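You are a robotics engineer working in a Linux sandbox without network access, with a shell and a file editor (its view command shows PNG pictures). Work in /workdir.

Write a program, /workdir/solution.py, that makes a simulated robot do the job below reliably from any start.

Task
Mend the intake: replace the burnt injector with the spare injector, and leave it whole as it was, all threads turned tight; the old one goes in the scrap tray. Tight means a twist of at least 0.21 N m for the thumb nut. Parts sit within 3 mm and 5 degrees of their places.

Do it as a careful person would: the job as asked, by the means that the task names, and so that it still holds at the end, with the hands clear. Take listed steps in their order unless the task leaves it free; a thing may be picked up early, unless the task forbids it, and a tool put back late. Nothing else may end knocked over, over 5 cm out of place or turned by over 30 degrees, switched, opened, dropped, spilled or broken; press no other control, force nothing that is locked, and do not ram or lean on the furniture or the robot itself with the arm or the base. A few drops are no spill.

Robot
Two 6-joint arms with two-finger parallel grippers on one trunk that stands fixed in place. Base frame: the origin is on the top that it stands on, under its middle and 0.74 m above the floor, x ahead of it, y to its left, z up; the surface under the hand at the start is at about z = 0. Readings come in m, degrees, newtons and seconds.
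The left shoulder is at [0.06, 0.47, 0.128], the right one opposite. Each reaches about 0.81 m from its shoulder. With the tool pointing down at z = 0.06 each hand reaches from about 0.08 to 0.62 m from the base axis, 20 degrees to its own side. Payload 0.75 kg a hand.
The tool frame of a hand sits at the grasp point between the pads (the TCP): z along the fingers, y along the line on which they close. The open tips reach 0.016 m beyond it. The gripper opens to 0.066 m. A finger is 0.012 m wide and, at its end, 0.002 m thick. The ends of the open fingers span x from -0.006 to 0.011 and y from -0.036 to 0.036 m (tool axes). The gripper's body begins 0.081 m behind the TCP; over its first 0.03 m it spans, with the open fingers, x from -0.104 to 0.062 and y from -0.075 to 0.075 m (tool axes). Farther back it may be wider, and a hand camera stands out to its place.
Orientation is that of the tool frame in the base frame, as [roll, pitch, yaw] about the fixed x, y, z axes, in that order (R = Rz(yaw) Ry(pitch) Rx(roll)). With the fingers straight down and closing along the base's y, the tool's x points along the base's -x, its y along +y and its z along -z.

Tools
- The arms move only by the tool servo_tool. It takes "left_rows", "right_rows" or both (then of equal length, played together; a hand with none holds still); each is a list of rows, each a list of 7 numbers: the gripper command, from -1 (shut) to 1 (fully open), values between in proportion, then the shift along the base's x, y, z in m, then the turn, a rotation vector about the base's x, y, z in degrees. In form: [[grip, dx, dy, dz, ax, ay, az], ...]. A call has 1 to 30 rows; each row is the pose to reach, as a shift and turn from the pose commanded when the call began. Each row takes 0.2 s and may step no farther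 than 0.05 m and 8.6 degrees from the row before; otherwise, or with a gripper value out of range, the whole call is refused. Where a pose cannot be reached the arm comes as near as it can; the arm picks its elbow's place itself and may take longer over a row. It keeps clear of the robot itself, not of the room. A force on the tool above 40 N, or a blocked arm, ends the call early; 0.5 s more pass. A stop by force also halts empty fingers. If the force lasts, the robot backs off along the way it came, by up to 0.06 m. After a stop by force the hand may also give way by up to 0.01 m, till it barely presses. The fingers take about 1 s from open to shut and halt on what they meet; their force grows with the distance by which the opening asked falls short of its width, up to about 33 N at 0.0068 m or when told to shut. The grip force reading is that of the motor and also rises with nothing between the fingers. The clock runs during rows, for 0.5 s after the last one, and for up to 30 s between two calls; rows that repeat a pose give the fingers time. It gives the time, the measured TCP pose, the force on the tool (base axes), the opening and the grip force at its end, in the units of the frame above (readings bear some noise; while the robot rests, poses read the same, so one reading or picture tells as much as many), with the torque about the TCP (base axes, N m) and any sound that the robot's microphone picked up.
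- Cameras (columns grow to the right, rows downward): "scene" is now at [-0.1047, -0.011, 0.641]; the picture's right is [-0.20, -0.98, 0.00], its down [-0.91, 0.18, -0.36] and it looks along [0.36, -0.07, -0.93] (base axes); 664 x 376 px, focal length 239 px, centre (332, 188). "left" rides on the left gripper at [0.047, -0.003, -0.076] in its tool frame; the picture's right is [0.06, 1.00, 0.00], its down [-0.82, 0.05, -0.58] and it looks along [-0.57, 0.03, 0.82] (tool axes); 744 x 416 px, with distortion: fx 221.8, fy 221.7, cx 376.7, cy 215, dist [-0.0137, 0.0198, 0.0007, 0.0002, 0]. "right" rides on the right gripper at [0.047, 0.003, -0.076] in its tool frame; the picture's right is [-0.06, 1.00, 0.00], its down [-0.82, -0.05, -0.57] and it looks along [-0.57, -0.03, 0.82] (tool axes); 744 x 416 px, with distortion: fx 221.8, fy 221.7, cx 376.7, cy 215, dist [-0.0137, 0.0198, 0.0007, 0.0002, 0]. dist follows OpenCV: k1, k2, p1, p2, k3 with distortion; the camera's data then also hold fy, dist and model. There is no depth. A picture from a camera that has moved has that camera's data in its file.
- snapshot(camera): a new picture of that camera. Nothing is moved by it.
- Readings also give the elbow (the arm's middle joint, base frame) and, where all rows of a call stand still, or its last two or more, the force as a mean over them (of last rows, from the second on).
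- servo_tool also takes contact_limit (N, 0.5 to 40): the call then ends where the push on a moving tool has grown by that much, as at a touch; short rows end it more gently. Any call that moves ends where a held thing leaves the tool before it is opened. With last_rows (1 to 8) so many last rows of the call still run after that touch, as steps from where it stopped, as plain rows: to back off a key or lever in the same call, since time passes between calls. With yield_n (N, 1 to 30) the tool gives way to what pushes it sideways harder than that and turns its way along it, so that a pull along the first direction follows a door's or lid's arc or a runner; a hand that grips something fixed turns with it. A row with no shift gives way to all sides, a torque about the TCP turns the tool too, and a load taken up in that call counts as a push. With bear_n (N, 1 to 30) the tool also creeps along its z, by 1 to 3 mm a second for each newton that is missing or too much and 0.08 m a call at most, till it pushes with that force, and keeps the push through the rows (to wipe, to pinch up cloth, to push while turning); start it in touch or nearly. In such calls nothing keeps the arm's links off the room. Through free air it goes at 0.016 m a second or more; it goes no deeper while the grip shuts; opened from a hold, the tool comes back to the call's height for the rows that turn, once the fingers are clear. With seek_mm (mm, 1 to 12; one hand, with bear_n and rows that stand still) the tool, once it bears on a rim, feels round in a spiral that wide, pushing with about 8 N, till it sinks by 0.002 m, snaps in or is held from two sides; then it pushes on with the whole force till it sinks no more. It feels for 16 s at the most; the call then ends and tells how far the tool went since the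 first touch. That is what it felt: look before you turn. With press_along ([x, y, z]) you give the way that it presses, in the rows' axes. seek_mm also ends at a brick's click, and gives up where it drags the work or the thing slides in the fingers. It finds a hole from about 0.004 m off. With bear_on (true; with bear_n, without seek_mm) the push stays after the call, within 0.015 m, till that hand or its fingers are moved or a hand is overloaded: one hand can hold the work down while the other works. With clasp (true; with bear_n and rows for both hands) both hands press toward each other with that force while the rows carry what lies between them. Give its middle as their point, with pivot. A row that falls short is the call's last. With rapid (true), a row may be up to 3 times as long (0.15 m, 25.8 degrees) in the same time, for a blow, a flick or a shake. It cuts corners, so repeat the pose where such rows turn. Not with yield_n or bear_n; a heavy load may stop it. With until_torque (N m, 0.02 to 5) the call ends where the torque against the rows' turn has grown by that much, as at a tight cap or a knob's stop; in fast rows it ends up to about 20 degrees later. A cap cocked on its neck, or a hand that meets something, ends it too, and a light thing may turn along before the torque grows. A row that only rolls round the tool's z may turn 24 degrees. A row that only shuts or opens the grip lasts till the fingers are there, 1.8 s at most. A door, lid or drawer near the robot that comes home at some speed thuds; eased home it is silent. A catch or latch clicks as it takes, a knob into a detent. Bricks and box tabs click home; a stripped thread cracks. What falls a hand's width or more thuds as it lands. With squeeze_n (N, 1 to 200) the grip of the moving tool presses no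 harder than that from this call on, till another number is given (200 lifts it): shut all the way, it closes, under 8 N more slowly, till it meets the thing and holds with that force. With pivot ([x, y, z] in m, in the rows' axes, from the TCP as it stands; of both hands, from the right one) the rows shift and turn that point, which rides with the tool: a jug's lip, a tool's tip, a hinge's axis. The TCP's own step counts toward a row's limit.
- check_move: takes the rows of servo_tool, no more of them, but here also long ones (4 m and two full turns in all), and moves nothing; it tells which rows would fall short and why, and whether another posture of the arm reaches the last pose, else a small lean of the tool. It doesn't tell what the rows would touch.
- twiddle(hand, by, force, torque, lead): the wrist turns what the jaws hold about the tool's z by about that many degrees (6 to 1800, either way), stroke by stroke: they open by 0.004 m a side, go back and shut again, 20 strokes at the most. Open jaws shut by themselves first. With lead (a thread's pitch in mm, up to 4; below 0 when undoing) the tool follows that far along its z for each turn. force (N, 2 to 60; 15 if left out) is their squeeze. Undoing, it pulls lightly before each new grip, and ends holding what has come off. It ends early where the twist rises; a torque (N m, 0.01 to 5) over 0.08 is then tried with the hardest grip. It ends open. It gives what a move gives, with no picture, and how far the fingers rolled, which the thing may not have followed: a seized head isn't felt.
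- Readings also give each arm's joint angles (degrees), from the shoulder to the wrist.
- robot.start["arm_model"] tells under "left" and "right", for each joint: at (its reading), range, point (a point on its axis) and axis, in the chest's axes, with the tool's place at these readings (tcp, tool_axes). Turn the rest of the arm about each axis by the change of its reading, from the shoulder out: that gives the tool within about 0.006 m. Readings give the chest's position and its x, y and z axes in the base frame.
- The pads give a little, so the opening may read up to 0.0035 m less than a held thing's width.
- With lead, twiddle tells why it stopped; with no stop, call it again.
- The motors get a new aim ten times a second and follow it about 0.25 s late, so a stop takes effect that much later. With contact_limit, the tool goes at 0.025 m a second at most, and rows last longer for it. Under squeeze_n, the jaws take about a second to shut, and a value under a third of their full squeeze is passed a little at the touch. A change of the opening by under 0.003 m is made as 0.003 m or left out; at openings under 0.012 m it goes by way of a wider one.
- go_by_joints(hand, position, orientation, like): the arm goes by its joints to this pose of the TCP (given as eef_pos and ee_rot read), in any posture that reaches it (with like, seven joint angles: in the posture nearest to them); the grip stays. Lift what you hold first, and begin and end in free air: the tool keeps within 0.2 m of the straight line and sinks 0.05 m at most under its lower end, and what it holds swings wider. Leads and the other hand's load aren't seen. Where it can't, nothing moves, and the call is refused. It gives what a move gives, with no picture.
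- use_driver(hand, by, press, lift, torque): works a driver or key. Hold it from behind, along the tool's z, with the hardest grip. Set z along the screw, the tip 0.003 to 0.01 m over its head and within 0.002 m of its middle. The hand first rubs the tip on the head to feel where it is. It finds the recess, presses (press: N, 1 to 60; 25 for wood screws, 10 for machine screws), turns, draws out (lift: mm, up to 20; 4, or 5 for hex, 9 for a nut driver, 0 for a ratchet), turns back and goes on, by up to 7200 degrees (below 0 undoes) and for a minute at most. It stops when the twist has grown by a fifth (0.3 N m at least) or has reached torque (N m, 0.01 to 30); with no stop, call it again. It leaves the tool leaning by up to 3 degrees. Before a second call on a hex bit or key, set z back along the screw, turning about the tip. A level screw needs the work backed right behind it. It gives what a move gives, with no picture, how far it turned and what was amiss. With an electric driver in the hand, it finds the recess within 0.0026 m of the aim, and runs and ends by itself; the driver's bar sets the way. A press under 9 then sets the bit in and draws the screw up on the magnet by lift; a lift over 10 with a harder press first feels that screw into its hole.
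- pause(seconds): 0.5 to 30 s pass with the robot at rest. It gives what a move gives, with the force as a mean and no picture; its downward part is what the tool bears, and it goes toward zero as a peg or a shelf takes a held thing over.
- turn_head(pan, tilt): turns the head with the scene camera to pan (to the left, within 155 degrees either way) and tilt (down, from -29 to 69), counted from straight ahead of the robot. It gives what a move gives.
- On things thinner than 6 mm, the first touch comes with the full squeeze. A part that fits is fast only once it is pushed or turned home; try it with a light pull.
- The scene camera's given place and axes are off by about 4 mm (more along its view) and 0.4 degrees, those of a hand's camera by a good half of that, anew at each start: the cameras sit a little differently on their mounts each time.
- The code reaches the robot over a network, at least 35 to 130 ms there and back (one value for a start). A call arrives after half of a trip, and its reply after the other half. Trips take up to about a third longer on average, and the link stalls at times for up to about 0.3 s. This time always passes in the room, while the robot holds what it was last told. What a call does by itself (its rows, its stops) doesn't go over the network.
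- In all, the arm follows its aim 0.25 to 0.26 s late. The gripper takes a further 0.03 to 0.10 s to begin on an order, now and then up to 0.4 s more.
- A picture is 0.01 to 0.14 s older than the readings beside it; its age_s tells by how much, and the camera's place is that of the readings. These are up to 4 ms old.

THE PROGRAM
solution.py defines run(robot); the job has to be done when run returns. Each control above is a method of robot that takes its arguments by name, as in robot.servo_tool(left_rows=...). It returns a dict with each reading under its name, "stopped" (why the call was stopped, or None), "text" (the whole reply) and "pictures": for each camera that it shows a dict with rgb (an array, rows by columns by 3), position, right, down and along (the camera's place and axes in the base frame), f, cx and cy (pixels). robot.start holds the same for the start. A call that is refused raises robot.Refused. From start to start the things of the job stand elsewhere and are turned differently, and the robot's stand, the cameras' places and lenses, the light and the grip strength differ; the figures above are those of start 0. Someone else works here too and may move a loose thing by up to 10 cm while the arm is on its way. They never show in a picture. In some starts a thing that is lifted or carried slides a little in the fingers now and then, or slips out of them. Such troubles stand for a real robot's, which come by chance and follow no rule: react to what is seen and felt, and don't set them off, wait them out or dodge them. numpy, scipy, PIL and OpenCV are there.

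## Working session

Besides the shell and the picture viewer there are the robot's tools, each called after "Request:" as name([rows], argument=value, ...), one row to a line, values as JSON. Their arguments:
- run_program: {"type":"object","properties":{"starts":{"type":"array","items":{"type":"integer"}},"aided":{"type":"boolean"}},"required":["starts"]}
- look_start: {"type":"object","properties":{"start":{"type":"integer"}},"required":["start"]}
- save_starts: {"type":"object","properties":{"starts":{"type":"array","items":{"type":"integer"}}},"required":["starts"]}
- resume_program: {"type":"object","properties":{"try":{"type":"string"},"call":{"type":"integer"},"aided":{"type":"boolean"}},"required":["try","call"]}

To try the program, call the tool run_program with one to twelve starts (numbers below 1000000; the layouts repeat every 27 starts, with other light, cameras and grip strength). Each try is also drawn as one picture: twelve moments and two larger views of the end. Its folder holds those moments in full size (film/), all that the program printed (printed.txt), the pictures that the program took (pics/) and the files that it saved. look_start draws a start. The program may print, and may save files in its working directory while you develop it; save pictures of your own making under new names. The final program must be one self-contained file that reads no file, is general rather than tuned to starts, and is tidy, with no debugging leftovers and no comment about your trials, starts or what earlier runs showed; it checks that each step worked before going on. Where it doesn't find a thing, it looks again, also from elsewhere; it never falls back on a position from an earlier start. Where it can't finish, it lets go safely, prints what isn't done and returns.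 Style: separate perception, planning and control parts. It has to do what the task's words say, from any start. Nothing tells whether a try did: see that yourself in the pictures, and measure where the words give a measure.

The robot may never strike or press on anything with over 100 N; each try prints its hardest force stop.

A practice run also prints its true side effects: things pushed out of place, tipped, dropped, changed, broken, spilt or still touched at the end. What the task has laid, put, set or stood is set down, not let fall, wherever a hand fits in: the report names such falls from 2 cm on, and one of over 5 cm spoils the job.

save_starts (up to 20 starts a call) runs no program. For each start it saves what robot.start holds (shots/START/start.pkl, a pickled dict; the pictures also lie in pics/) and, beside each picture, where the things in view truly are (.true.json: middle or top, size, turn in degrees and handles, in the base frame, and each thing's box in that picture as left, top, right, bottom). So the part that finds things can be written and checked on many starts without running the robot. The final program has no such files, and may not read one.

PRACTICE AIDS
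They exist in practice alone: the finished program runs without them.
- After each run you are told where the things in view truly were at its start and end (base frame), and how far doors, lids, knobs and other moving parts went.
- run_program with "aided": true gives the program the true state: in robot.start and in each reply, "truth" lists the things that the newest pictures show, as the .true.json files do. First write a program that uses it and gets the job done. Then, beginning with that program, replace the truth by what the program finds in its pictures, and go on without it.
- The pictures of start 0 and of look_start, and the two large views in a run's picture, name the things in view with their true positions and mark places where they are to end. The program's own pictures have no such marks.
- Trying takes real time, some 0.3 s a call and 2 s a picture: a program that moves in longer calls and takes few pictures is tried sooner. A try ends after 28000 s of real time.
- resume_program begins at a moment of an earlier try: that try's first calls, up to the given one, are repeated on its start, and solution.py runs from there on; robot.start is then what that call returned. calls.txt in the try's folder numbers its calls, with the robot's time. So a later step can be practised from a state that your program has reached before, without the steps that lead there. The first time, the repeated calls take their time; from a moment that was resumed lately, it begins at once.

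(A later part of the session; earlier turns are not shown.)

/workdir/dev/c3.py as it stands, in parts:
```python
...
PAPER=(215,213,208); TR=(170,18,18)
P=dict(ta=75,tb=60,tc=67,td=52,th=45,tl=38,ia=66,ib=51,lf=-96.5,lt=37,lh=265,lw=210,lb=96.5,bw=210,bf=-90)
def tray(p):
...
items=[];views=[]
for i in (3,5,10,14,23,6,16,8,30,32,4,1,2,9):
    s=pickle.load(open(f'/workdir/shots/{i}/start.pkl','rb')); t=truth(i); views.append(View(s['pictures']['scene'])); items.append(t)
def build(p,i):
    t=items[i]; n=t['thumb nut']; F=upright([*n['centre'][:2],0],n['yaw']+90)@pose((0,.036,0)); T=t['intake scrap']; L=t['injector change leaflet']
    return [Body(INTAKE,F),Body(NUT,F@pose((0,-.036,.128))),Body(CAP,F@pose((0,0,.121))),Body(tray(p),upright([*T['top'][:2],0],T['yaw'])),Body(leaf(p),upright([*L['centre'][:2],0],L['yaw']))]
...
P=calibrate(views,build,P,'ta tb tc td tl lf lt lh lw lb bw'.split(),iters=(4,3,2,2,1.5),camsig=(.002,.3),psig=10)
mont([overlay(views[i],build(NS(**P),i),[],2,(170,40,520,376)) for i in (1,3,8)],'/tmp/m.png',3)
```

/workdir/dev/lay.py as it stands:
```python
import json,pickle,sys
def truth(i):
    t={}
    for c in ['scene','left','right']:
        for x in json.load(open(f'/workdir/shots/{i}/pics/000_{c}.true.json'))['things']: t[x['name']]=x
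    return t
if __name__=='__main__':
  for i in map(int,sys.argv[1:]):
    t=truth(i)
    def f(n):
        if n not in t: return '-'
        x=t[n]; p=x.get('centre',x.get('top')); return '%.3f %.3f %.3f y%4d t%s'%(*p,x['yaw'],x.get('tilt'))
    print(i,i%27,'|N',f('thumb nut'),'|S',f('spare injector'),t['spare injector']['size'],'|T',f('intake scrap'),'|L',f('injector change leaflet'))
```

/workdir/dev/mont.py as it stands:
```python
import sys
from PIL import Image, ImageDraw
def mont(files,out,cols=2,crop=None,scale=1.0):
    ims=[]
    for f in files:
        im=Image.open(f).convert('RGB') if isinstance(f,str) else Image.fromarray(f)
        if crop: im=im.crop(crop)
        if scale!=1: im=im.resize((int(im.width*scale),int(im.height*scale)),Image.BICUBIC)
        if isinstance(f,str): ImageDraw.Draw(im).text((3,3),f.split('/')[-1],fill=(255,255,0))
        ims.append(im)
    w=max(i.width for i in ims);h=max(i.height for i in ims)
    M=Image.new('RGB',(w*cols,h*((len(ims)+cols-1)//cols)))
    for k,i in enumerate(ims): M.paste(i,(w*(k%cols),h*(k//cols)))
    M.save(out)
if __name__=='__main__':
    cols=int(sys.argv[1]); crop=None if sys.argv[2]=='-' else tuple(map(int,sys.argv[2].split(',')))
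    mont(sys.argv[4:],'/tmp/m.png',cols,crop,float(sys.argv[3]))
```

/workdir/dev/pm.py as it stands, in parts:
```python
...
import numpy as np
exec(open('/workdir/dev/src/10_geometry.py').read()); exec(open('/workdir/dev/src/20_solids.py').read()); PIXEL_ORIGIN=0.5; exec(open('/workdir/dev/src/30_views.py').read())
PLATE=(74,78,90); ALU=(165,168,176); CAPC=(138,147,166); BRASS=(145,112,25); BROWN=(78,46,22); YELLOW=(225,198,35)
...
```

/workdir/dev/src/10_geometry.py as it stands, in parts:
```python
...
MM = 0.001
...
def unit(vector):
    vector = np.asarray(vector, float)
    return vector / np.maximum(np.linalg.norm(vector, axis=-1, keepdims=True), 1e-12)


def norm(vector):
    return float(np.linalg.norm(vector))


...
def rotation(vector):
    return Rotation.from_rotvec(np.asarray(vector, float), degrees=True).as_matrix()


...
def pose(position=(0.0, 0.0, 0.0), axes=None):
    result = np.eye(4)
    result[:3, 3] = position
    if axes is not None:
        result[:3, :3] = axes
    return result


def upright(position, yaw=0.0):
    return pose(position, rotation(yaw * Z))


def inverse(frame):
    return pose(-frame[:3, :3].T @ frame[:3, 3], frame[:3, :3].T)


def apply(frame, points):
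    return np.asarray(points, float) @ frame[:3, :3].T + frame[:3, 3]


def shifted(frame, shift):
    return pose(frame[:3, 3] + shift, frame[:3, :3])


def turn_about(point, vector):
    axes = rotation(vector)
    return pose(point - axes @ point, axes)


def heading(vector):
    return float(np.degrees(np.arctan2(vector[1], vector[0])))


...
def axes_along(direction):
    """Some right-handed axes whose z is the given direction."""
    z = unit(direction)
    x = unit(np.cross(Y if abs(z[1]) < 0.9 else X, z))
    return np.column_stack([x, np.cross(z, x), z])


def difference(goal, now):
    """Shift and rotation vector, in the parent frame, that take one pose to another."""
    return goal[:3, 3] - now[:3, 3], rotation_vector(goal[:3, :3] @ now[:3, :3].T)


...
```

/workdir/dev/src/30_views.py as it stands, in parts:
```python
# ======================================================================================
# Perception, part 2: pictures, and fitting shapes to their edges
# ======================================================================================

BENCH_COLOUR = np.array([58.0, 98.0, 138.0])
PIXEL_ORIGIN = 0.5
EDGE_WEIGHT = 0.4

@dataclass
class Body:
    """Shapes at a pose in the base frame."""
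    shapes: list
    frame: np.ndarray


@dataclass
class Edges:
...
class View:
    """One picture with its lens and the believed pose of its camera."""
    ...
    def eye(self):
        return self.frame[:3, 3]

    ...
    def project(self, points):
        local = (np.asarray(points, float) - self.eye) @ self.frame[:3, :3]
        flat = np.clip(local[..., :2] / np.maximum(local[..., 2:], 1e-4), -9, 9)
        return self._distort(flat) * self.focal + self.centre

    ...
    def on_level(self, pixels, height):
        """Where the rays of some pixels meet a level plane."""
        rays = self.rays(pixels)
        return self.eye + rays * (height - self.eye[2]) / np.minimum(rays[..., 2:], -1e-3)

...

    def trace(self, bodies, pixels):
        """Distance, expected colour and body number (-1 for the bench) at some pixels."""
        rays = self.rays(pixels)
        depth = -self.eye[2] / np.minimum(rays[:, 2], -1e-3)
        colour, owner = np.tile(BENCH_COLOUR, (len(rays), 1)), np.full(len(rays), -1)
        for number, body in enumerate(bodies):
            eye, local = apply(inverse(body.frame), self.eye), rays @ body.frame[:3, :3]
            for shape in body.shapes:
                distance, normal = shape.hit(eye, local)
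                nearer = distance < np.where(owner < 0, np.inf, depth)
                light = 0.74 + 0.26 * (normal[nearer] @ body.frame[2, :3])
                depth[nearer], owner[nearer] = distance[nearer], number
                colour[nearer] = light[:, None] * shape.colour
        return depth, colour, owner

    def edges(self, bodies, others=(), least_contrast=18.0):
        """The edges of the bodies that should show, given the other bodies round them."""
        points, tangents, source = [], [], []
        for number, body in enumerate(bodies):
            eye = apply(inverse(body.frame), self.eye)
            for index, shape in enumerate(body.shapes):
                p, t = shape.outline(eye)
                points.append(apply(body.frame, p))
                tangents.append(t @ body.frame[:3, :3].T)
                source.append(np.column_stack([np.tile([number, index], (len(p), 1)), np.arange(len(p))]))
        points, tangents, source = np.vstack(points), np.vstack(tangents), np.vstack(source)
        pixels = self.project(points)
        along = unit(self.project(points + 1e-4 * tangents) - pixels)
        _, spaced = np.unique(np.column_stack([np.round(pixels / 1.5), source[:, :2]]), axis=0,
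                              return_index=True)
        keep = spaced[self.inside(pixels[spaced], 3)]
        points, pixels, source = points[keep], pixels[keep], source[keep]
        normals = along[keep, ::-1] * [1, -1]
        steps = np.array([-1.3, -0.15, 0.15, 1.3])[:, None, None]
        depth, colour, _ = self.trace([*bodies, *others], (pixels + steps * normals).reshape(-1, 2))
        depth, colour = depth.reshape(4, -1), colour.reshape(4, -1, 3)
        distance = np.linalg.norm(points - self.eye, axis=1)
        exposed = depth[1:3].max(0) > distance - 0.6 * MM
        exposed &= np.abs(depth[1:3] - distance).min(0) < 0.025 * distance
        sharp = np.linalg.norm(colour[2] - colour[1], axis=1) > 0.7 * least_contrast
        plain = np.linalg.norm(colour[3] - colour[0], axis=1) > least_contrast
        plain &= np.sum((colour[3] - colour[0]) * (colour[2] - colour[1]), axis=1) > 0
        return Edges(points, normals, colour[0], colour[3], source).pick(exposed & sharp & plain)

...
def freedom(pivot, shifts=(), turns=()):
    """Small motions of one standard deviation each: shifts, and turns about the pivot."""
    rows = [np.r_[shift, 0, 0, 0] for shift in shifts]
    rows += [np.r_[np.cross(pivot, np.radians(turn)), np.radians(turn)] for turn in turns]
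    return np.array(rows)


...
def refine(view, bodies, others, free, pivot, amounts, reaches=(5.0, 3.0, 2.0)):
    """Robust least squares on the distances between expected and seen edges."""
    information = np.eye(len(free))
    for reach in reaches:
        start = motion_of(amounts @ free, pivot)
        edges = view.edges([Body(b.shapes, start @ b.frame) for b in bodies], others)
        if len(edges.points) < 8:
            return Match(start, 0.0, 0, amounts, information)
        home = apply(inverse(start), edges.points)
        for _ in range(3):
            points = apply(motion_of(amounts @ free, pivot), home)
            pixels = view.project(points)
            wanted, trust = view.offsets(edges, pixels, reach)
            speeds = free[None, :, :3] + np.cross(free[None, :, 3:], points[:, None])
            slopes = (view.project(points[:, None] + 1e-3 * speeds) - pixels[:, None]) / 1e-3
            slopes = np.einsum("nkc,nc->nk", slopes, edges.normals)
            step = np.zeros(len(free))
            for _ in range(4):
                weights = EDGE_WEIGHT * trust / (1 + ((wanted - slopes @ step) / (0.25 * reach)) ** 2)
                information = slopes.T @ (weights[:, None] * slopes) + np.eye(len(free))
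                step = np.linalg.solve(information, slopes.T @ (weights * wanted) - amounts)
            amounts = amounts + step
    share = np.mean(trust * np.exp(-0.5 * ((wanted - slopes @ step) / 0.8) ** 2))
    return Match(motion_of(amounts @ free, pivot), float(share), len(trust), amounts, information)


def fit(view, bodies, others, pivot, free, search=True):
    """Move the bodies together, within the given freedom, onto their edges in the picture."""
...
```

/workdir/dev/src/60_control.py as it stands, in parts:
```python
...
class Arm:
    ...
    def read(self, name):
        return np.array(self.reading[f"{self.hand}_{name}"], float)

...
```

View /tmp/m.png

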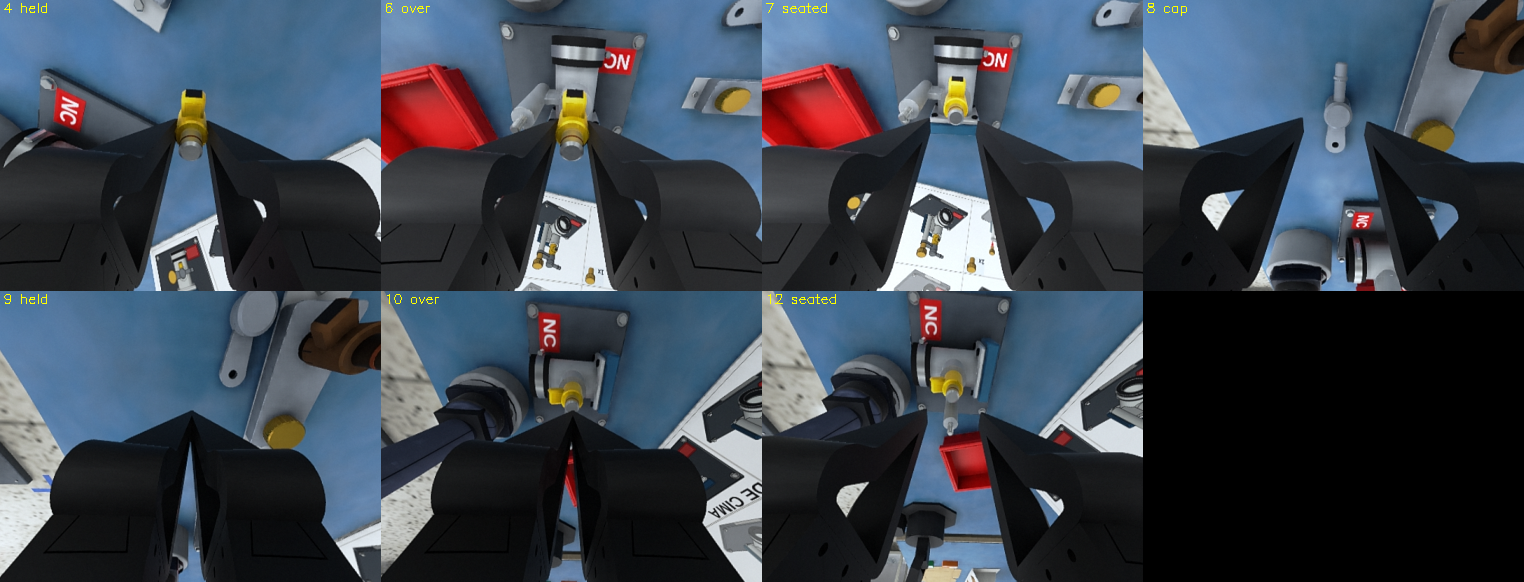

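```bash
cd /workdir/dev; sed -i 's/(3,5,10,14,23,6,16,8,30,32,4,1,2,9)/(3,5,14,23,6,16,8,30,32,4,1,2,9)/; s/for i in (1,3,8)\]/for i in (1,2,7)]/' c3.py; python3 c3.py | tail -2
```

```text
Traceback (most recent call last):
  File "/workdir/dev/c3.py", line 19, in <module>
    m=fit(v,build(NS(**P),i),[],v.eye,freedom(v.eye,np.eye(3)*.004,np.eye(3)*.4)); v.frame=inverse(m.motion)@v.frame
            ~~~~~^^^^^^^^^^^
  File "/workdir/dev/c3.py", line 16, in build
    t=items[i]; n=t['thumb nut']; F=upright([*n['centre'][:2],0],n['yaw']+90)@pose((0,.036,0)); T=t['intake scrap']; L=t['injector change leaflet']
                                                                                                                       ~^^^^^^^^^^^^^^^^^^^^^^^^^^^
KeyError: 'injector change leaflet'
```

```bash
cd /workdir/dev; python3 - <<'E'
s=open('c3.py').read()
s=s.replace("t=truth(i); views","t=truth(i)\n    if 'injector change leaflet' not in t: print('skip',i); continue\n    views")
open('c3.py','w').write(s)
E
python3 c3.py | grep -v "^[0-9 ]"; 
```

```text
skip 23
skip 16
ta=75.0, tb=59.8, tc=67.6, td=52.0, tl=38.8?, lf=-93.3, lt=41.6?, lh=261.9?, lw=210.6, lb=96.6, bw=210.5
```

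View /tmp/m.png

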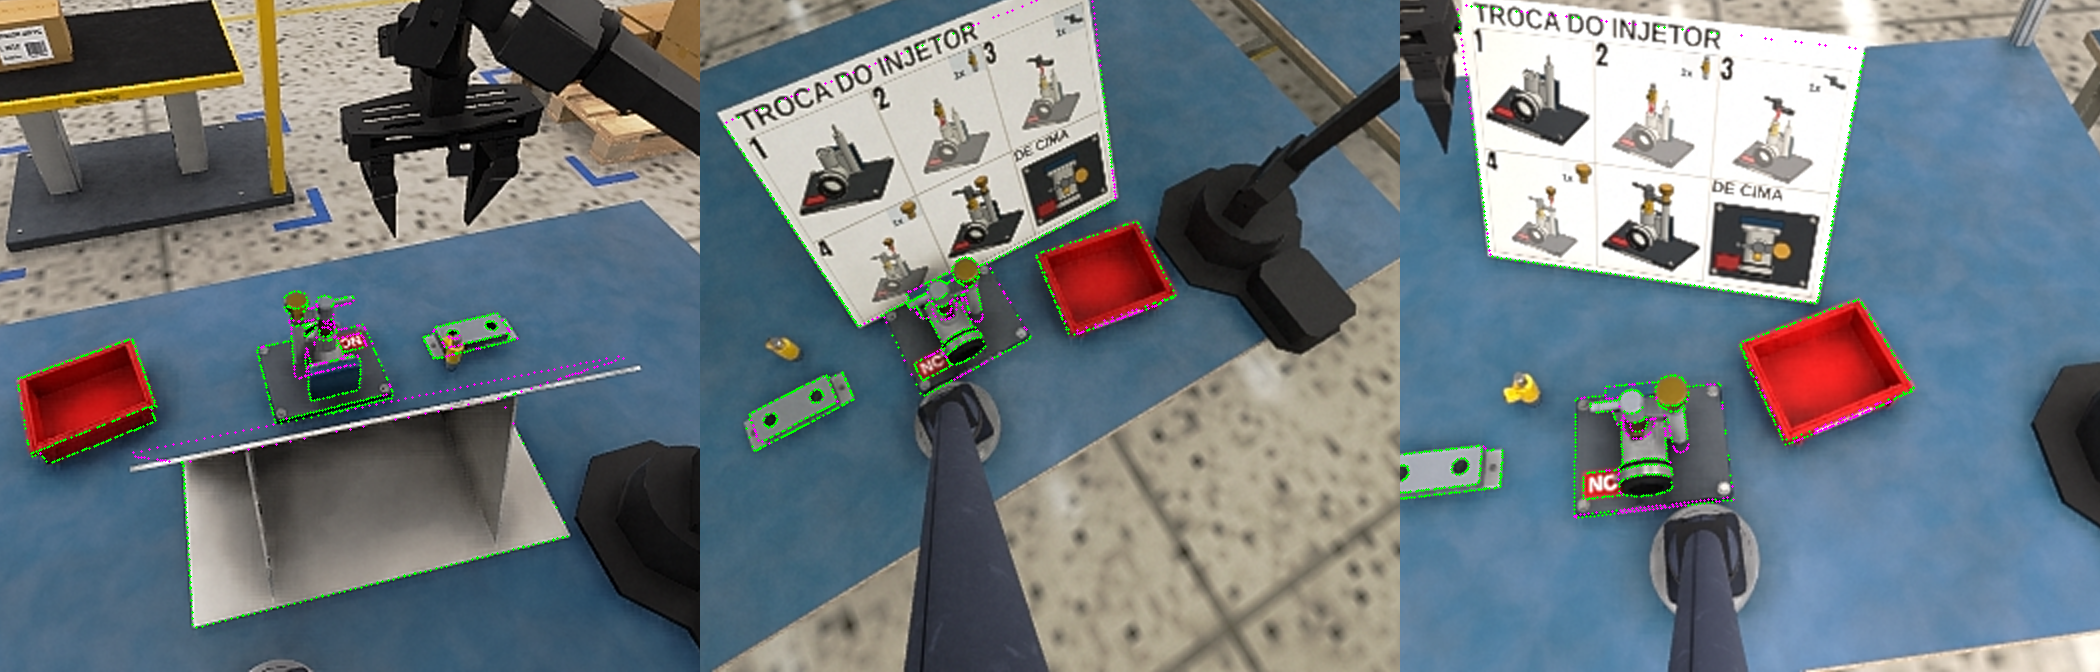

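```bash
cd /workdir/dev; sed -i 's/lf=-96.5,lt=37,lh=265/lf=-93.5,lt=53,lh=264/' c3.py; python3 c3.py | grep -v "^[0-9 ]"; python3 lay.py $(seq 0 26) | cut -c1-190
```

```text
skip 23
skip 16
ta=74.9, tb=59.8, tc=67.9, td=52.1, tl=38.0?, lf=-93.8, lt=54.9, lh=264.4, lw=211.4, lb=96.8, bw=210.7
0 0 |N 0.120 0.014 0.143 y -90 t0 |S 0.078 0.173 0.034 y  44 t0 [0.02, 0.034, 0.068] |T 0.122 -0.172 0.004 y -54 tNone |L 0.347 0.034 0.133 y -90 t0
1 1 |N 0.120 0.014 0.143 y -90 t0 |S 0.192 0.141 0.034 y  30 t0 [0.02, 0.034, 0.068] |T 0.219 -0.203 0.004 y -96 tNone |L 0.383 0.138 0.133 y -75 t0
2 2 |N 0.120 -0.086 0.143 y -90 t0 |S 0.061 0.229 0.034 y -28 t0 [0.02, 0.034, 0.068] |T 0.024 -0.244 0.004 y -51 tNone |L 0.385 -0.115 0.133 y -96 t0
3 3 |N 0.380 0.086 0.143 y  90 t0 |S 0.534 -0.063 0.034 y  57 t0 [0.02, 0.034, 0.068] |T 0.392 0.319 0.004 y  98 tNone |L 0.177 -0.042 0.133 y  90 t0
4 4 |N 0.120 0.014 0.143 y -90 t0 |S 0.188 0.178 0.034 y-153 t0 [0.02, 0.034, 0.068] |T 0.179 -0.149 0.004 y -74 tNone |L 0.430 0.010 0.133 y-106 t0
5 5 |N 0.380 -0.114 0.143 y  90 t0 |S 0.346 -0.319 0.034 y  99 t0 [0.02, 0.034, 0.068] |T 0.404 0.162 0.004 y 101 tNone |L 0.194 -0.148 0.133 y  87 t0
6 6 |N 0.120 -0.086 0.143 y -90 t0 |S 0.125 0.224 0.037 y  12 t0 [0.02, 0.034, 0.068] |T 0.045 -0.216 0.004 y-108 tNone |L 0.369 -0.101 0.133 y -76 t0
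7 7 |N 0.120 0.014 0.143 y -90 t0 |S 0.136 0.142 0.034 y-102 t0 [0.02, 0.034, 0.068] |T 0.103 -0.255 0.004 y -58 tNone |L 0.342 -0.073 0.133 y -97 t0
8 8 |N 0.120 -0.036 0.143 y -90 t0 |S 0.072 0.079 0.034 y  47 t0 [0.02, 0.034, 0.068] |T 0.063 -0.166 0.004 y -79 tNone |L 0.324 0.051 0.133 y -77 t0
9 9 |N 0.120 0.014 0.143 y -90 t0 |S 0.148 0.172 0.034 y 131 t0 [0.02, 0.034, 0.068] |T 0.169 -0.175 0.004 y -87 tNone |L 0.403 0.099 0.133 y -96 t0
10 10 |N 0.030 0.136 0.143 y  90 t0 |S 0.188 0.040 0.034 y -87 t0 [0.02, 0.034, 0.068] |T 0.118 0.255 0.004 y  87 tNone |L -
11 11 |N 0.120 0.014 0.143 y -90 t0 |S 0.241 0.185 0.034 y -39 t0 [0.02, 0.034, 0.068] |T 0.062 -0.206 0.004 y-103 tNone |L 0.294 -0.067 0.133 y -88 t0
12 12 |N 0.120 0.014 0.143 y -90 t0 |S 0.162 0.151 0.034 y  35 t0 [0.02, 0.034, 0.068] |T 0.220 -0.219 0.004 y -88 tNone |L 0.329 0.157 0.133 y -98 t0
13 13 |N 0.030 0.136 0.143 y  90 t0 |S 0.093 0.036 0.034 y -63 t0 [0.02, 0.034, 0.068] |T 0.111 0.254 0.004 y  74 tNone |L -
14 14 |N 0.120 -0.086 0.143 y -90 t0 |S 0.194 0.153 0.034 y 132 t0 [0.02, 0.034, 0.068] |T 0.077 -0.259 0.004 y -99 tNone |L 0.283 -0.149 0.133 y -90 t0
15 15 |N 0.120 0.014 0.143 y -90 t0 |S 0.156 0.313 0.034 y -17 t0 [0.02, 0.034, 0.068] |T 0.118 -0.260 0.004 y-116 tNone |L 0.416 0.034 0.133 y -87 t0
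16 16 |N 0.120 -0.086 0.143 y -90 t0 |S 0.214 -0.027 0.034 y 116 t0 [0.02, 0.034, 0.068] |T 0.020 -0.238 0.004 y -62 tNone |L -
17 17 |N 0.120 0.014 0.143 y -90 t0 |S 0.201 0.042 0.034 y-152 t0 [0.02, 0.034, 0.068] |T 0.114 -0.141 0.004 y -80 tNone |L 0.385 -0.055 0.133 y -97 t0
18 18 |N 0.120 0.014 0.143 y -90 t0 |S 0.009 0.131 0.034 y -41 t0 [0.02, 0.034, 0.068] |T 0.052 -0.163 0.004 y -91 tNone |L 0.357 0.072 0.133 y -75 t0
19 19 |N 0.120 0.014 0.143 y -90 t0 |S 0.147 0.202 0.034 y -52 t0 [0.02, 0.034, 0.068] |T 0.038 -0.206 0.004 y-121 tNone |L 0.389 0.095 0.133 y -77 t0
20 20 |N 0.120 0.014 0.143 y -90 t0 |S 0.127 0.135 0.034 y  69 t0 [0.02, 0.034, 0.068] |T 0.109 -0.209 0.004 y -56 tNone |L 0.360 -0.014 0.133 y -89 t0
21 21 |N 0.120 0.014 0.143 y -90 t0 |S 0.183 0.142 0.034 y 173 t0 [0.02, 0.034, 0.068] |T 0.036 -0.186 0.004 y-115 tNone |L 0.380 -0.079 0.133 y -75 t0
22 22 |N 0.120 -0.086 0.143 y -90 t0 |S 0.017 0.144 0.034 y 168 t0 [0.02, 0.034, 0.068] |T 0.059 -0.241 0.004 y -63 tNone |L 0.356 0.026 0.133 y-104 t0
23 23 |N 0.120 0.064 0.143 y -90 t0 |S 0.168 0.196 0.009 y  47 t90 [0.02, 0.034, 0.068] |T 0.044 -0.171 0.004 y -55 tNone |L -
24 24 |N 0.120 -0.086 0.143 y -90 t0 |S 0.104 0.109 0.037 y-109 t0 [0.02, 0.034, 0.068] |T 0.023 -0.224 0.004 y -75 tNone |L -
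25 25 |N 0.120 0.014 0.143 y -90 t0 |S -0.001 0.251 0.034 y 164 t0 [0.02, 0.034, 0.068] |T 0.173 -0.251 0.004 y -59 tNone |L 0.296 0.114 0.133 y -87 t0
26 26 |N 0.120 0.014 0.143 y -90 t0 |S 0.081 0.156 0.034 y-138 t0 [0.02, 0.034, 0.068] |T 0.217 -0.246 0.004 y -81 tNone |L 0.389 0.109 0.133 y -88 t0
```

```bash
cd /workdir/dev; cp -r src src_old1; cat > src/20_solids.py <<'E'


# ======================================================================================
# Perception, part 1: the shapes of the things
# ======================================================================================

class Rod:
    """A round cylinder between two points, given in millimetres."""

    def __init__(self, start, end, radius, colour, spacing=1.6):
        start, end = np.array(start, float) * MM, np.array(end, float) * MM
        self.frame = pose(start, axes_along(end - start))
        self.inverse = inverse(self.frame)
        self.length, self.radius = norm(end - start), radius * MM
        self.middle, self.extent = (start + end) / 2, np.hypot(self.length / 2, self.radius)
        sides = np.array([-1, 1]) * self.radius
        self.corners = apply(self.frame, list(itertools.product(sides, sides, (0, self.length))))
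        self.colour = np.array(colour, float)
        self.around = max(10, int(2 * np.pi * radius / spacing))
        self.along = int(self.length / MM / spacing)

    def distance(self, points):
        local = apply(self.inverse, points)
        radial = np.hypot(local[:, 0], local[:, 1]) - self.radius
        axial = np.abs(local[:, 2] - self.length / 2) - self.length / 2
        return np.where((radial > 0) & (axial > 0), np.hypot(radial, axial), np.maximum(radial, axial))

    def hit(self, eye, rays):
        """Distance along each ray (inf for a miss) and the normal where it hits."""
        o, d = apply(self.inverse, eye), rays @ self.frame[:3, :3]
        a = np.maximum(d[:, 0] ** 2 + d[:, 1] ** 2, 1e-12)
        b = d[:, :2] @ o[:2]
        square = b * b - a * (o[:2] @ o[:2] - self.radius ** 2)
        root = np.sqrt(np.maximum(square, 0))
        dz = np.where(np.abs(d[:, 2]) < 1e-9, 1e-9, d[:, 2])
        low, high = -o[2] / dz, (self.length - o[2]) / dz
        wall, lid = (-b - root) / a, np.minimum(low, high)
        enter = np.maximum(wall, lid)
        leave = np.minimum((-b + root) / a, np.maximum(low, high))
        radial = (o + enter[:, None] * d) * [1, 1, 0] / self.radius
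        normal = np.where((wall > lid)[:, None], radial, -np.sign(dz)[:, None] * Z)
        hits = (square > 0) & (enter < leave) & (enter > 0)
        return np.where(hits, enter, np.inf), normal @ self.frame[:3, :3].T

    def outline(self, eye):
        """Points on the rims and flanks as seen from the eye, and the tangents there."""
        o = apply(self.inverse, eye)
        angles = np.arange(self.around) * 2 * np.pi / self.around
        ring = np.column_stack([np.cos(angles), np.sin(angles), 0 * angles])
        points = [self.radius * ring, self.radius * ring + self.length * Z]
        tangents = [np.cross(Z, ring)] * 2
        half = np.arccos(min(1.0, self.radius / max(norm(o[:2]), 1e-9)))
        heights = (np.arange(self.along) + 0.5)[:, None] / max(self.along, 1) * self.length
        for angle in np.arctan2(o[1], o[0]) + np.array([-half, half]):
            points.append(self.radius * np.array([np.cos(angle), np.sin(angle), 0]) + heights * Z)
            tangents.append(np.tile(Z, (self.along, 1)))
        return apply(self.frame, np.vstack(points)), np.vstack(tangents) @ self.frame[:3, :3].T


class Hull:
    """The convex hull of some corners, given in millimetres."""

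    def __init__(self, corners, colour, spacing=2.5):
        self.corners = np.array(corners, float) * MM
        self.middle = self.corners.mean(0)
        self.extent = np.linalg.norm(self.corners - self.middle, axis=1).max()
        self.colour = np.array(colour, float)
        hull = ConvexHull(self.corners)
        self.planes = np.unique(np.round(hull.equations, 7), axis=0)
        edges = set()
        for face, neighbours in enumerate(hull.neighbors):
            for other in neighbours:
                if hull.equations[face, :3] @ hull.equations[other, :3] < 0.999:
                    edges.add(tuple(sorted(set(hull.simplices[face]) & set(hull.simplices[other]))))
        marks = []
        for a, b in sorted(edges):
            count = int(norm(self.corners[b] - self.corners[a]) / MM / spacing)
            marks += [(a, b, (k + 0.5) / count) for k in range(count)]
        self.marks = np.array(marks).reshape(-1, 3)

    def distance(self, points):
        return (points @ self.planes[:, :3].T + self.planes[:, 3]).max(1)

    def hit(self, eye, rays):
        slope = rays @ self.planes[:, :3].T
        slope = np.where(np.abs(slope) < 1e-9, 1e-9, slope)
        crossing = -(self.planes[:, :3] @ eye + self.planes[:, 3]) / slope
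        entries = np.where(slope < 0, crossing, -np.inf)
        enter, leave = entries.max(1), np.where(slope > 0, crossing, np.inf).min(1)
        hits = (enter < leave) & (enter > 0)
        return np.where(hits, enter, np.inf), self.planes[entries.argmax(1), :3]

    def outline(self, _eye):
        a, b = (self.corners[self.marks[:, k].astype(int)] for k in (0, 1))
        return a + self.marks[:, 2:] * (b - a), unit(b - a)


def box(xs, ys, zs, colour, spacing=2.5, frame=None):
    corners = np.array(list(itertools.product(xs, ys, zs)), float)
    return Hull(corners if frame is None else apply(frame, corners), colour, spacing)


def peg(x, y, bottom, top, radius, colour, spacing=1.6):
    return Rod((x, y, bottom), (x, y, top), radius, colour, spacing)


@dataclass(eq=False)
class Body:
    """Shapes at a pose in the base frame."""
    shapes: list
    frame: np.ndarray

    def moved(self, motion):
        return Body(self.shapes, motion @ self.frame)

    @property
    def corners(self):
        return apply(self.frame, np.vstack([shape.corners for shape in self.shapes]))

    @property
    def middle(self):
        return apply(self.frame, self.shapes[0].middle)

    def distance(self, points):
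        local = apply(inverse(self.frame), points)
        return np.min([shape.distance(local) for shape in self.shapes], axis=0)


def cast(bodies, eye, rays):
    """Distance (inf for a miss) and expected colour along rays from one point."""
    depth, colour = np.full(len(rays), np.inf), np.zeros((len(rays), 3))
    for body in bodies:
        origin, local = apply(inverse(body.frame), eye), rays @ body.frame[:3, :3]
        for shape in body.shapes:
            way = shape.middle - origin
            gap = way @ way - shape.extent ** 2
            near = np.flatnonzero(local @ way > (np.sqrt(gap) if gap > 0 else -np.inf))
            if len(near):
                distance, normal = shape.hit(origin, local[near])
                nearer = distance < depth[near]
                light = 0.74 + 0.26 * (normal[nearer] @ body.frame[2, :3])
                depth[near[nearer]], colour[near[nearer]] = distance[nearer], light[:, None] * shape.colour
    return depth, colour
E
cat > src/25_things.py <<'E'


BENCH_BLUE, PLATE_GREY, ALLOY, CAP_GREY = (58, 98, 138), (74, 78, 90), (165, 168, 176), (138, 147, 166)
BRASS, BROWN, YELLOW, STEEL = (145, 112, 25), (78, 46, 22), (225, 198, 35), (160, 164, 172)
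BLACK, RED, BLUE, SHADE = (16, 16, 19), (190, 24, 28), (40, 88, 128), (25, 28, 33)
ROBOT_GREY, MAST_BLUE, PAPER = (27, 29, 34), (50, 55, 80), (205, 203, 198)

# The intake's frame stands on the bench under the injector, x toward the flange, y toward the rest.
INTAKE = [
    box((-60, 65), (-85, 75), (0, 12), PLATE_GREY, 4),
    box((-45.2, -19), (26, 66.2), (12, 12.3), RED),
    Rod((-28, 0, 42), (28.3, 0, 42), 22, ALLOY, 2.5),
    box((28.3, 33.4), (-29.3, 29.3), (16.4, 67.3), ALLOY),
    box((35.7, 48.2), (-33.2, 33.2), (12, 72), BLUE),
    Rod((-50, 0, 42), (-28, 0, 42), 25.3, BLACK, 2.5),
    Rod((-43.4, 0, 42), (-34, 0, 42), 26, STEEL, 2.5),
    peg(0, 0, 42, 88, 14.6, ALLOY),
    peg(0, 0, 88, 88.1, 8.2, SHADE),
    peg(0, -36, 12, 122, 8.1, ALLOY),
    peg(0, -36, 122, 140, 2.7, STEEL, 1.0),
    box((-20, 20), (169.6, 270.5), (0, 19.8), CAP_GREY),
    box((-20, 20), (154.2, 285.8), (0, 3), STEEL),
    peg(0, 190, 19.8, 19.9, 8.4, SHADE),
    peg(0, 250, 19.8, 19.9, 8.4, SHADE),
]
REST_HOLES = [pose((0, 0.19, 0.004)), pose((0, 0.25, 0.004))]
NUT = [peg(0, 0, 20.9, 30.8, 14, BRASS), peg(0, 0, 0, 20.9, 7.5, BRASS)]
CAP = [peg(0, 0, 0, 22.7, 11, CAP_GREY), Rod((0, 0, 17.9), (0, 35.8, 17.9), 4.1, CAP_GREY),
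       box((-9.6, 9.6), (-36, 0), (1, 7), CAP_GREY, 1.6), peg(0, -36, 1, 7, 9.6, CAP_GREY),
       peg(0, -36, 7, 7.1, 3.1, SHADE, 1.0)]
TRAY = [box((-68, 68), (-52, 52), (0, 38), RED, 3), box((-75, 75), (-60, 60), (38, 45), RED, 3)]
TRAY_FLOOR = 0.004
TRAY_WALLS = [box((-68, 68), (-52, 52), (0, 4), RED, 99),
              *(box((63 * s, 75 * s), (-60, 60), (0, 45), RED, 99) for s in (-1, 1)),
              *(box((-75, 75), (48 * s, 60 * s), (0, 45), RED, 99) for s in (-1, 1))]
LEAFLET = [Hull([(x, y, z) for x in (-211, 211) for y, z in ((-94, 0), (-92, 0), (55, 264), (57, 264))], PAPER, 6),
           box((-211, 211), (-92, 97), (0, 2), PAPER, 6)]
LEAFLET_SPACE = [Hull([(x, y, z) for x in (-212, 212) for y, z in ((-97, 0), (98, 0), (50, 266), (60, 266))],
                      PAPER, 999)]
MAST = [peg(0, 0, 0, 50, 52, ALLOY, 99), Rod((0, 0, 50), (-140, 0, 455), 32, MAST_BLUE, 99)]
ARM_FOOT = [peg(0, 0, 0, 25, 105, ROBOT_GREY, 99), peg(0, 0, 0, 110, 62, ROBOT_GREY, 99),
            box((-200, -50), (-55, 55), (0, 80), ROBOT_GREY, 99)]


def injector(plastic, metal):
    """An injector on its nozzle, its plug toward -x."""
    plug = pose((0, 0, 35.3), rotation(22.6 * Y))
    return [peg(0, 0, 23, 51.8, 9.8, plastic), peg(0, 0, 1, 23, 7, 0.55 * np.array(metal)),
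            peg(0, 0, 51.8, 67.2, 5.8, metal), box((-23.5, 0), (-6.4, 6.4), (-4, 4), plastic, 1.2, plug),
            box((-24, -23.5), (-4.4, 4.4), (-3.2, 3.2), BLACK, 1.2, plug)]


def finger(side):
    tip = [(x, side * y, 15.5) for x in (-2.2, 7.7) for y in (-0.1, 1.7)]
    root = [(x, side * y, -57) for x in (-26.3, 24.3) for y in (6.4, 27.9)]
    return [Hull(tip + root, ROBOT_GREY, 1.2),
            Rod((18.8, side * 6.2, -51.1), (18.8, side * 23.7, -51.1), 9, ROBOT_GREY, 0.9),
            box((-26, 20), (side * 6.5, side * 23), (-85, -57), ROBOT_GREY, 99)]


FINGERS = {side: finger(side) for side in (-1, 1)}


def finger_bodies(tool, opening):
    return [Body(shapes, tool @ pose(side * opening / 2 * Y)) for side, shapes in FINGERS.items()]


def tipped(height, turn):
    """A way to rest on a level surface: turned from upright, the origin so many millimetres up."""
    return pose(height * MM * Z, rotation(turn))


@dataclass(eq=False)
class Thing:
    """Something to be found: how it looks and rests, the room it takes, and where it is."""
    name: str
    shapes: list
    telltales: list
    rests: list = field(default_factory=lambda: [np.eye(4)])
    solids: list = None
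    frame: np.ndarray = None

    @property
    def body(self):
        return Body(self.shapes, self.frame)

    @property
    def solid(self):
        return Body(self.solids or self.shapes, self.frame)
E
python3 - <<'E'
s=open('/workdir/dev/src/30_views.py').read()
s=s.replace('''BENCH_COLOUR = np.array([58.0, 98.0, 138.0])
''','')
s=s.replace('''@dataclass
class Body:
    """Shapes at a pose in the base frame."""
    shapes: list
    frame: np.ndarray


''','')
a=s.index("    def trace(self"); b=s.index("    def edges(self")
s=s[:a]+'''    def trace(self, bodies, pixels):
        """Distance and expected colour at some pixels, with the bench behind the bodies."""
        rays = self.rays(pixels)
        depth, colour = cast(bodies, self.eye, rays)
        missed = np.isinf(depth)
        depth[missed], colour[missed] = -self.eye[2] / np.minimum(rays[missed, 2], -1e-3), BENCH_BLUE
        return depth, colour

'''+s[b:]
s=s.replace("depth, colour, _ = self.trace","depth, colour = self.trace")
s=s.replace("[Body(b.shapes, start @ b.frame) for b in bodies]","[body.moved(start) for body in bodies]")
open('/workdir/dev/src/30_views.py','w').write(s)
E
cat > src/35_find.py <<'E'


# ======================================================================================
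# Perception, part 3: finding things by their colours
# ======================================================================================

def tone(colour):
    """Brightness and two axes of hue, all logarithmic."""
    red, green, blue = np.moveaxis(np.log(np.asarray(colour, float) + 12), -1, 0)
    return np.stack([(red + green + blue) / 3, red - green, blue - (red + green) / 2], -1)


def likeness(seen, expected, hue_spread=0.13):
    spread = hue_spread + 0.2 * np.linalg.norm(expected[..., 1:], axis=-1)
    error = seen - expected
    return np.exp(-0.5 * ((error[..., 0] / 0.55) ** 2 + np.sum(error[..., 1:] ** 2, -1) / spread ** 2))


@dataclass
class Sighting:
    """A thing's pose in a picture, with how well its colours and its edges bear that out."""
    frame: np.ndarray
    evidence: float
    colour: float
    share: float

    @property
    def sure(self):
        return self.evidence > 0 and self.colour > 0.0 and self.share > 0.3

    @property
    def worth(self):
        return self.evidence * self.share


class Finder:
    """Looks for things in one picture, given the bodies that are known already."""

    def __init__(self, view, known):
        self.view, self.known = view, known
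        self.grid = np.stack(np.meshgrid(*map(np.arange, view.size)), -1).astype(float)
        self.rays = view.rays(self.grid)
        self.tones = tone(cv2.GaussianBlur(view.rgb, (0, 0), 0.6))
        bench = tone(BENCH_BLUE)
        bluish = (self.tones[..., 2] > 0.25) & (self.tones[..., 1] < -0.2)
        if bluish.mean() > 0.02:
            usual = np.median(self.tones[bluish], axis=0)
            self.tones -= (usual - bench) * [0.8, 0.2, 0.2]
            bench = bench + (usual - bench) * [0.2, 0.8, 0.8]
        self.bench = likeness(self.tones, bench, 0.04)
        depth, colour = cast(known, view.eye, self.rays.reshape(-1, 3))
        self.depth = depth.reshape(self.bench.shape)
        explained = likeness(self.tones, tone(colour).reshape(self.tones.shape)) * np.isfinite(self.depth)
        self.background = np.maximum(np.maximum(self.bench, explained), 0.15)
        self.counts = np.ones(self.bench.shape, bool)

    def keep_to_bench(self):
        """Leave out whatever lies beyond the outline of the robot's own bench."""
        places = self.view.on_level(self.grid, 0.0)
        near = (np.abs(places[..., 0] - 0.1) < 0.7) & (np.abs(places[..., 1]) < 0.62)
        blue = cv2.morphologyEx(np.uint8((self.bench > 0.2) & near), cv2.MORPH_OPEN, np.ones((9, 9)))
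        outline = np.zeros_like(blue)
        if blue.any():
            cv2.fillConvexPoly(outline, cv2.convexHull(cv2.findNonZero(blue)), 1)
        self.counts = outline > 0

    def evidence(self, body):
        """The log odds of the body against what else would show there: in all, and for each pixel."""
        pixels = self.view.project(body.corners)
        low = np.clip(pixels.min(0), 0, self.view.size).astype(int)
        high = np.clip(pixels.max(0) + 2, 0, self.view.size).astype(int)
        stride = max(1, int(np.sqrt(np.prod(high - low) / 900)))
        window = np.s_[low[1]:high[1]:stride, low[0]:high[0]:stride]
        depth, colour = cast([body], self.view.eye, self.rays[window].reshape(-1, 3))
        shown = (depth < self.depth[window].ravel()) & self.counts[window].ravel()
        if not shown.any():
            return 0.0, -1.0
        alike = likeness(self.tones[window].reshape(-1, 3)[shown], tone(colour[shown]))
        odds = np.log((0.1 + alike) / (0.1 + self.background[window].ravel()[shown]))
        return float(odds.sum() * stride ** 2), float(odds.mean())

    def blobs(self, colour, most=6):
        mask = (likeness(self.tones, tone(0.9 * np.array(colour))) > 1.3 * self.background) & self.counts
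        _, _, stats, middles = cv2.connectedComponentsWithStats(np.uint8(mask))
        largest = 1 + np.argsort(-stats[1:, cv2.CC_STAT_AREA])[:most]
        return [middles[k] for k in largest if stats[k, cv2.CC_STAT_AREA] >= 4]

    def guesses(self, thing, ground):
        """Poses that put a telltale of the thing on a blob of its colour."""
        for point, colour in thing.telltales:
            for blob, rest in itertools.product(self.blobs(colour), thing.rests):
                height = apply(rest, point)[2]
                floor = ground(self.view.on_level(blob, height))
                place = self.view.on_level(blob, height + floor)
                if norm(place) < 1.0:
                    for yaw in range(0, 360, 20):
                        turned = upright((0, 0, 0), yaw) @ rest
                        yield shifted(turned, place - apply(turned, point))

    def climb(self, thing, frame):
        """Slide and turn a guess on the bench while its evidence grows."""
        random = np.random.default_rng(2)
        best = self.evidence(Body(thing.shapes, frame))[0]
        for scale in np.geomspace(1.0, 0.1, 70):
            shift, turn = np.split(scale * random.normal(size=3), [2])
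            motion = turn_about(Body(thing.shapes, frame).middle, 12 * turn * Z)
            trial = shifted(motion @ frame, 0.25 * thing.shapes[0].extent * np.r_[shift, 0])
            evidence = self.evidence(Body(thing.shapes, trial))[0]
            if evidence > best:
                frame, best = trial, evidence
        return frame

    def confirm(self, thing, frame, shift=4 * MM, turn=8.0, lift=0.5 * MM):
        """Fit the thing's edges near a pose."""
        body = Body(thing.shapes, frame)
        turns = [turn * Z] + ([] if abs(frame[2, 2]) > 0.9 else [6 * frame[:3, 2], 4 * np.cross(Z, frame[:3, 2])])
        free = freedom(body.middle, [shift * X, shift * Y, lift * Z], turns)
        match = fit(self.view, [body], self.known, body.middle, free)
        return Sighting(match.motion @ frame, *self.evidence(body.moved(match.motion)), match.share)

    def find(self, thing, ground=lambda place: 0.0):
        """The best sighting of a thing anywhere in the picture, or None."""
        ranked = sorted(self.guesses(thing, ground), key=lambda f: -self.evidence(Body(thing.shapes, f))[0])
        chosen = []
        for frame in ranked[:40]:
            apart = (difference(frame, other) for other in chosen)
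            if len(chosen) < 4 and all(norm(turn) > 50 or norm(shift) > 0.1 for shift, turn in apart):
                chosen.append(frame)
        size = thing.shapes[0].extent
        sightings = [self.confirm(thing, self.climb(thing, frame), 2 * MM + 0.04 * size, min(10.0, 0.4 / size))
                     for frame in chosen]
        return max((s for s in sightings if s.sure), key=lambda s: s.worth, default=None)
E
cat > tf.py <<'E'
import sys,pickle,time,glob,os
for f in sorted(glob.glob('/workdir/dev/src/[1-3]*.py')): exec(open(f).read())
from lay import truth
np.set_printoptions(suppress=True,precision=1,linewidth=200)
def err(s,T,sym=360):
    if s is None: return 'NONE'
    if T is None: return '? %s %.0f c%.2f s%.2f'%(s.frame[:2,3]*1000,heading(s.frame[:,0]),s.colour,s.share)
    d=norm((s.frame[:3,3]-T[:3,3])[:2])*1000; a=(heading(s.frame[:,0])-heading(T[:,0])+sym/2)%sym-sym/2
    return '%5.1f %5.1f c%.2f s%.2f%s'%(d,a,s.colour,s.share,' !!' if d>15 or abs(a)>25 else '')
for i in map(int,sys.argv[1:]):
    t0=time.time(); st=pickle.load(open(f'/workdir/shots/{i}/start.pkl','rb')); t=truth(i); v=View(st['pictures']['scene'])
    n=t['thumb nut']; F=upright([*n['centre'][:2],0],n['yaw']+90)@pose((0,.036,0)); T=t['intake scrap']; L=t.get('injector change leaflet'); S=t['spare injector']
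    known=[Body(MAST,np.eye(4)),Body(ARM_FOOT,pose((.06,.47,0))),Body(ARM_FOOT,pose((.06,-.47,0)))]
    tray=Thing('tray',TRAY,[((0,0,.03),RED)]); intake=Thing('intake',INTAKE,[((-.032,.046,.012),RED),((0,-.036,.157),BRASS)])
    leaf=Thing('l',LEAFLET,[((0,-.02,.08),PAPER)]); sp=Thing('s',injector(YELLOW,STEEL),[((-.004,0,.04),YELLOW)],[np.eye(4),tipped(9.8,90*X),tipped(9.8,-90*X)])
    out=[]
    s=Finder(v,known).find(tray); out.append(err(s,upright([*T['top'][:2],0],T['yaw']),180))
    if s: known.append(Body(TRAY,s.frame))
    s=Finder(v,known).find(intake); out.append(err(s,F))
    if s: known+=[Body(INTAKE,s.frame),Body(NUT,s.frame@pose((0,-.036,.128))),Body(CAP,s.frame@pose((0,0,.121)))]
    f=Finder(v,known); f.keep_to_bench(); s=f.find(leaf); out.append(err(s,L and upright([*L['centre'][:2],0],L['yaw'])))
    if s: known.append(Body(LEAFLET,s.frame))
    s=Finder(v,known).find(sp); out.append(err(s,upright([*S['centre'][:2],0],S['yaw']+90)@pose((.007,0,0)))+(' lying' if s and s.frame[2,2]<.5 else ''))
    print('%3d'%i,' | '.join(out),'%.0fs'%(time.time()-t0),flush=True)
E
export OMP_NUM_THREADS=1 OPENBLAS_NUM_THREADS=1; (python3 tf.py $(seq 0 17) > /tmp/a.txt 2>&1 &  python3 tf.py $(seq 18 27) 30 32 33 37 40 50 51 77 104 > /tmp/b.txt 2>&1; wait); cat /tmp/a.txt /tmp/b.txt
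```

```text
  0   3.4  -0.2 c1.07 s0.91 |   2.5  -0.2 c0.88 s0.67 |   4.1  -0.3 c1.05 s0.86 | NONE 6s
  1   1.6  -0.2 c0.94 s0.81 |   0.8  -0.1 c1.00 s0.70 |   2.4  -0.1 c0.95 s0.70 | NONE 7s
  2   7.1  -0.1 c1.08 s0.89 |   6.8  -0.1 c0.96 s0.62 |   7.6  -0.3 c1.05 s0.88 | NONE 5s
  3   8.1   0.3 c0.80 s0.95 |   8.7  -0.1 c0.79 s0.56 |   8.8  -0.0 c0.71 s0.81 | NONE 4s
  4   4.6  -0.2 c1.07 s0.75 |   2.8  -0.2 c1.04 s0.69 |   4.3  -0.5 c1.06 s0.90 |   2.0   1.5 c0.43 s0.77 5s
  5   5.2  -0.1 c0.86 s0.96 |   5.4  -0.0 c0.79 s0.67 |   4.9  -0.2 c0.65 s0.89 |   7.4   8.3 c0.23 s0.70 4s
  6   5.1  -0.4 c1.09 s0.76 |   3.5  -0.3 c0.89 s0.55 |   5.0  -0.5 c1.00 s0.79 |  30.3  29.6 c0.33 s0.53 !! lying 5s
  7   2.4  -0.1 c1.06 s0.93 |   1.1   0.1 c0.88 s0.71 |   2.3  -0.0 c1.04 s0.89 |   0.4  46.3 c0.24 s0.59 !! 5s
  8  10.0   0.0 c1.10 s0.90 |  10.0  -0.2 c0.93 s0.66 |  10.8   0.0 c1.09 s0.75 |  10.0  -0.2 c0.55 s0.82 5s
  9  10.2  -0.1 c1.01 s0.76 |   8.1   0.1 c0.98 s0.69 |   8.9  -0.3 c1.06 s0.93 | NONE 5s
 10   5.9   0.2 c1.04 s0.90 |   6.8   0.9 c0.75 s0.62 | ? [-197.9   82.6] 89 c1.17 s0.53 | NONE 5s
 11   3.8  -0.1 c1.02 s0.81 |   1.0  -0.4 c0.92 s0.63 |   2.1  -0.4 c1.06 s0.91 | NONE 5s
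 12   7.7  -0.4 c0.92 s0.70 |   2.8  -0.3 c0.83 s0.61 |   3.4   0.0 c0.88 s0.61 |   2.4  -7.1 c0.47 s0.67 5s
 13   5.9  -0.6 c1.01 s0.90 |   5.6   0.1 c0.78 s0.67 | NONE | NONE 4s
 14   8.0   0.4 c1.08 s0.78 |   8.1   0.0 c0.95 s0.67 |   9.1   0.2 c1.17 s0.72 | NONE 5s
 15   4.4   0.3 c0.95 s0.82 |   4.0   0.2 c0.92 s0.69 |   3.2   0.7 c1.01 s0.87 | NONE 5s
 16   5.1  -0.3 c1.08 s0.93 |   3.0  -0.5 c0.96 s0.67 | ? [405.3  28.5] -106 c1.10 s0.90 | NONE 5s
 17   3.4   0.1 c1.00 s0.91 |   0.8   0.2 c0.93 s0.69 |   3.0  -0.4 c0.93 s0.77 | NONE 5s
 18  10.2  -0.1 c1.04 s0.92 |   9.1  -0.2 c1.02 s0.71 |  10.4   0.1 c1.08 s0.91 | NONE 8s
 19   1.5  -0.5 c1.10 s0.76 |   1.5   0.0 c0.91 s0.64 |   1.3  -0.2 c1.03 s0.87 |   1.3   0.3 c0.24 s0.66 6s
 20   8.3  -0.4 c1.12 s0.95 |   7.2  -0.1 c0.95 s0.66 |   6.9  -0.3 c0.86 s0.77 | NONE 5s
 21   2.8   0.2 c1.09 s0.88 |   1.3  -0.0 c0.98 s0.65 |   4.0   3.0 c1.01 s0.48 |   0.9   1.1 c0.44 s0.78 5s
 22   8.4   0.3 c1.09 s0.92 |   8.5  -0.2 c0.92 s0.63 |   8.6  -1.2 c1.04 s0.70 | NONE 5s
 23   8.4   0.5 c1.10 s0.96 |   8.9  -0.2 c0.95 s0.65 | NONE |  31.6 -90.8 c0.69 s0.66 !! lying 4s
 24   5.4  -0.3 c1.04 s0.81 |   3.0  -0.3 c0.88 s0.60 | ? [431.4  -0.4] -80 c1.11 s0.71 |   5.5  11.9 c0.26 s0.60 5s
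 25  14.1  -0.2 c0.97 s0.76 |  10.4  -0.2 c0.92 s0.64 |  10.4  -0.2 c1.11 s0.86 | NONE 5s
 26   3.6  -0.3 c0.91 s0.77 |   3.9  -0.1 c0.96 s0.62 |   3.3   1.0 c1.00 s0.85 | NONE 5s
 27   1.7  -0.2 c1.11 s0.94 |   2.6  -0.2 c0.94 s0.69 |   3.4  -0.1 c1.08 s0.93 |   3.8  -5.1 c0.43 s0.77 5s
 30   6.2   0.3 c0.78 s0.93 |   4.0   0.1 c0.82 s0.68 |   3.5   0.2 c0.64 s0.61 | NONE 5s
 32   4.0  -0.0 c0.84 s0.98 |   5.2   0.1 c0.77 s0.58 | NONE |   5.8  12.6 c0.30 s0.66 5s
 33   4.2  -0.2 c1.10 s0.86 |   3.2  -0.2 c0.96 s0.61 |   3.3  -0.3 c1.11 s0.88 | NONE 6s
 37   4.9  -0.3 c0.96 s0.87 |   1.8   0.3 c0.83 s0.67 | ? [-202.6   75.1] 87 c1.04 s0.76 | NONE 4s
 40   6.4  -0.6 c1.07 s0.86 |   7.3   0.2 c0.79 s0.62 | ? [-267.6  153.3] 86 c1.12 s0.72 | NONE 5s
 50   9.3   0.5 c1.06 s0.83 |   4.0  -0.3 c0.91 s0.64 | ? [374.5 -15.6] -109 c1.11 s0.79 |  31.6 -91.6 c0.78 s0.62 !! lying 5s
 51   6.3  -0.1 c0.98 s0.86 |   2.8  -0.2 c0.89 s0.62 | ? [429.7   1.6] -79 c1.13 s0.72 | NONE 6s
 77   2.9   0.4 c1.15 s0.94 |   3.9  -0.2 c0.91 s0.55 | ? [379.3 -23.5] -108 c1.15 s0.67 |  29.1 -90.2 c0.79 s0.64 !! lying 6s
104   4.4   0.2 c1.11 s0.95 |   4.9  -0.3 c0.99 s0.73 | ? [377.6 -19.1] -109 c1.09 s0.97 |  30.3 -91.7 c0.73 s0.66 !! lying 4s
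```

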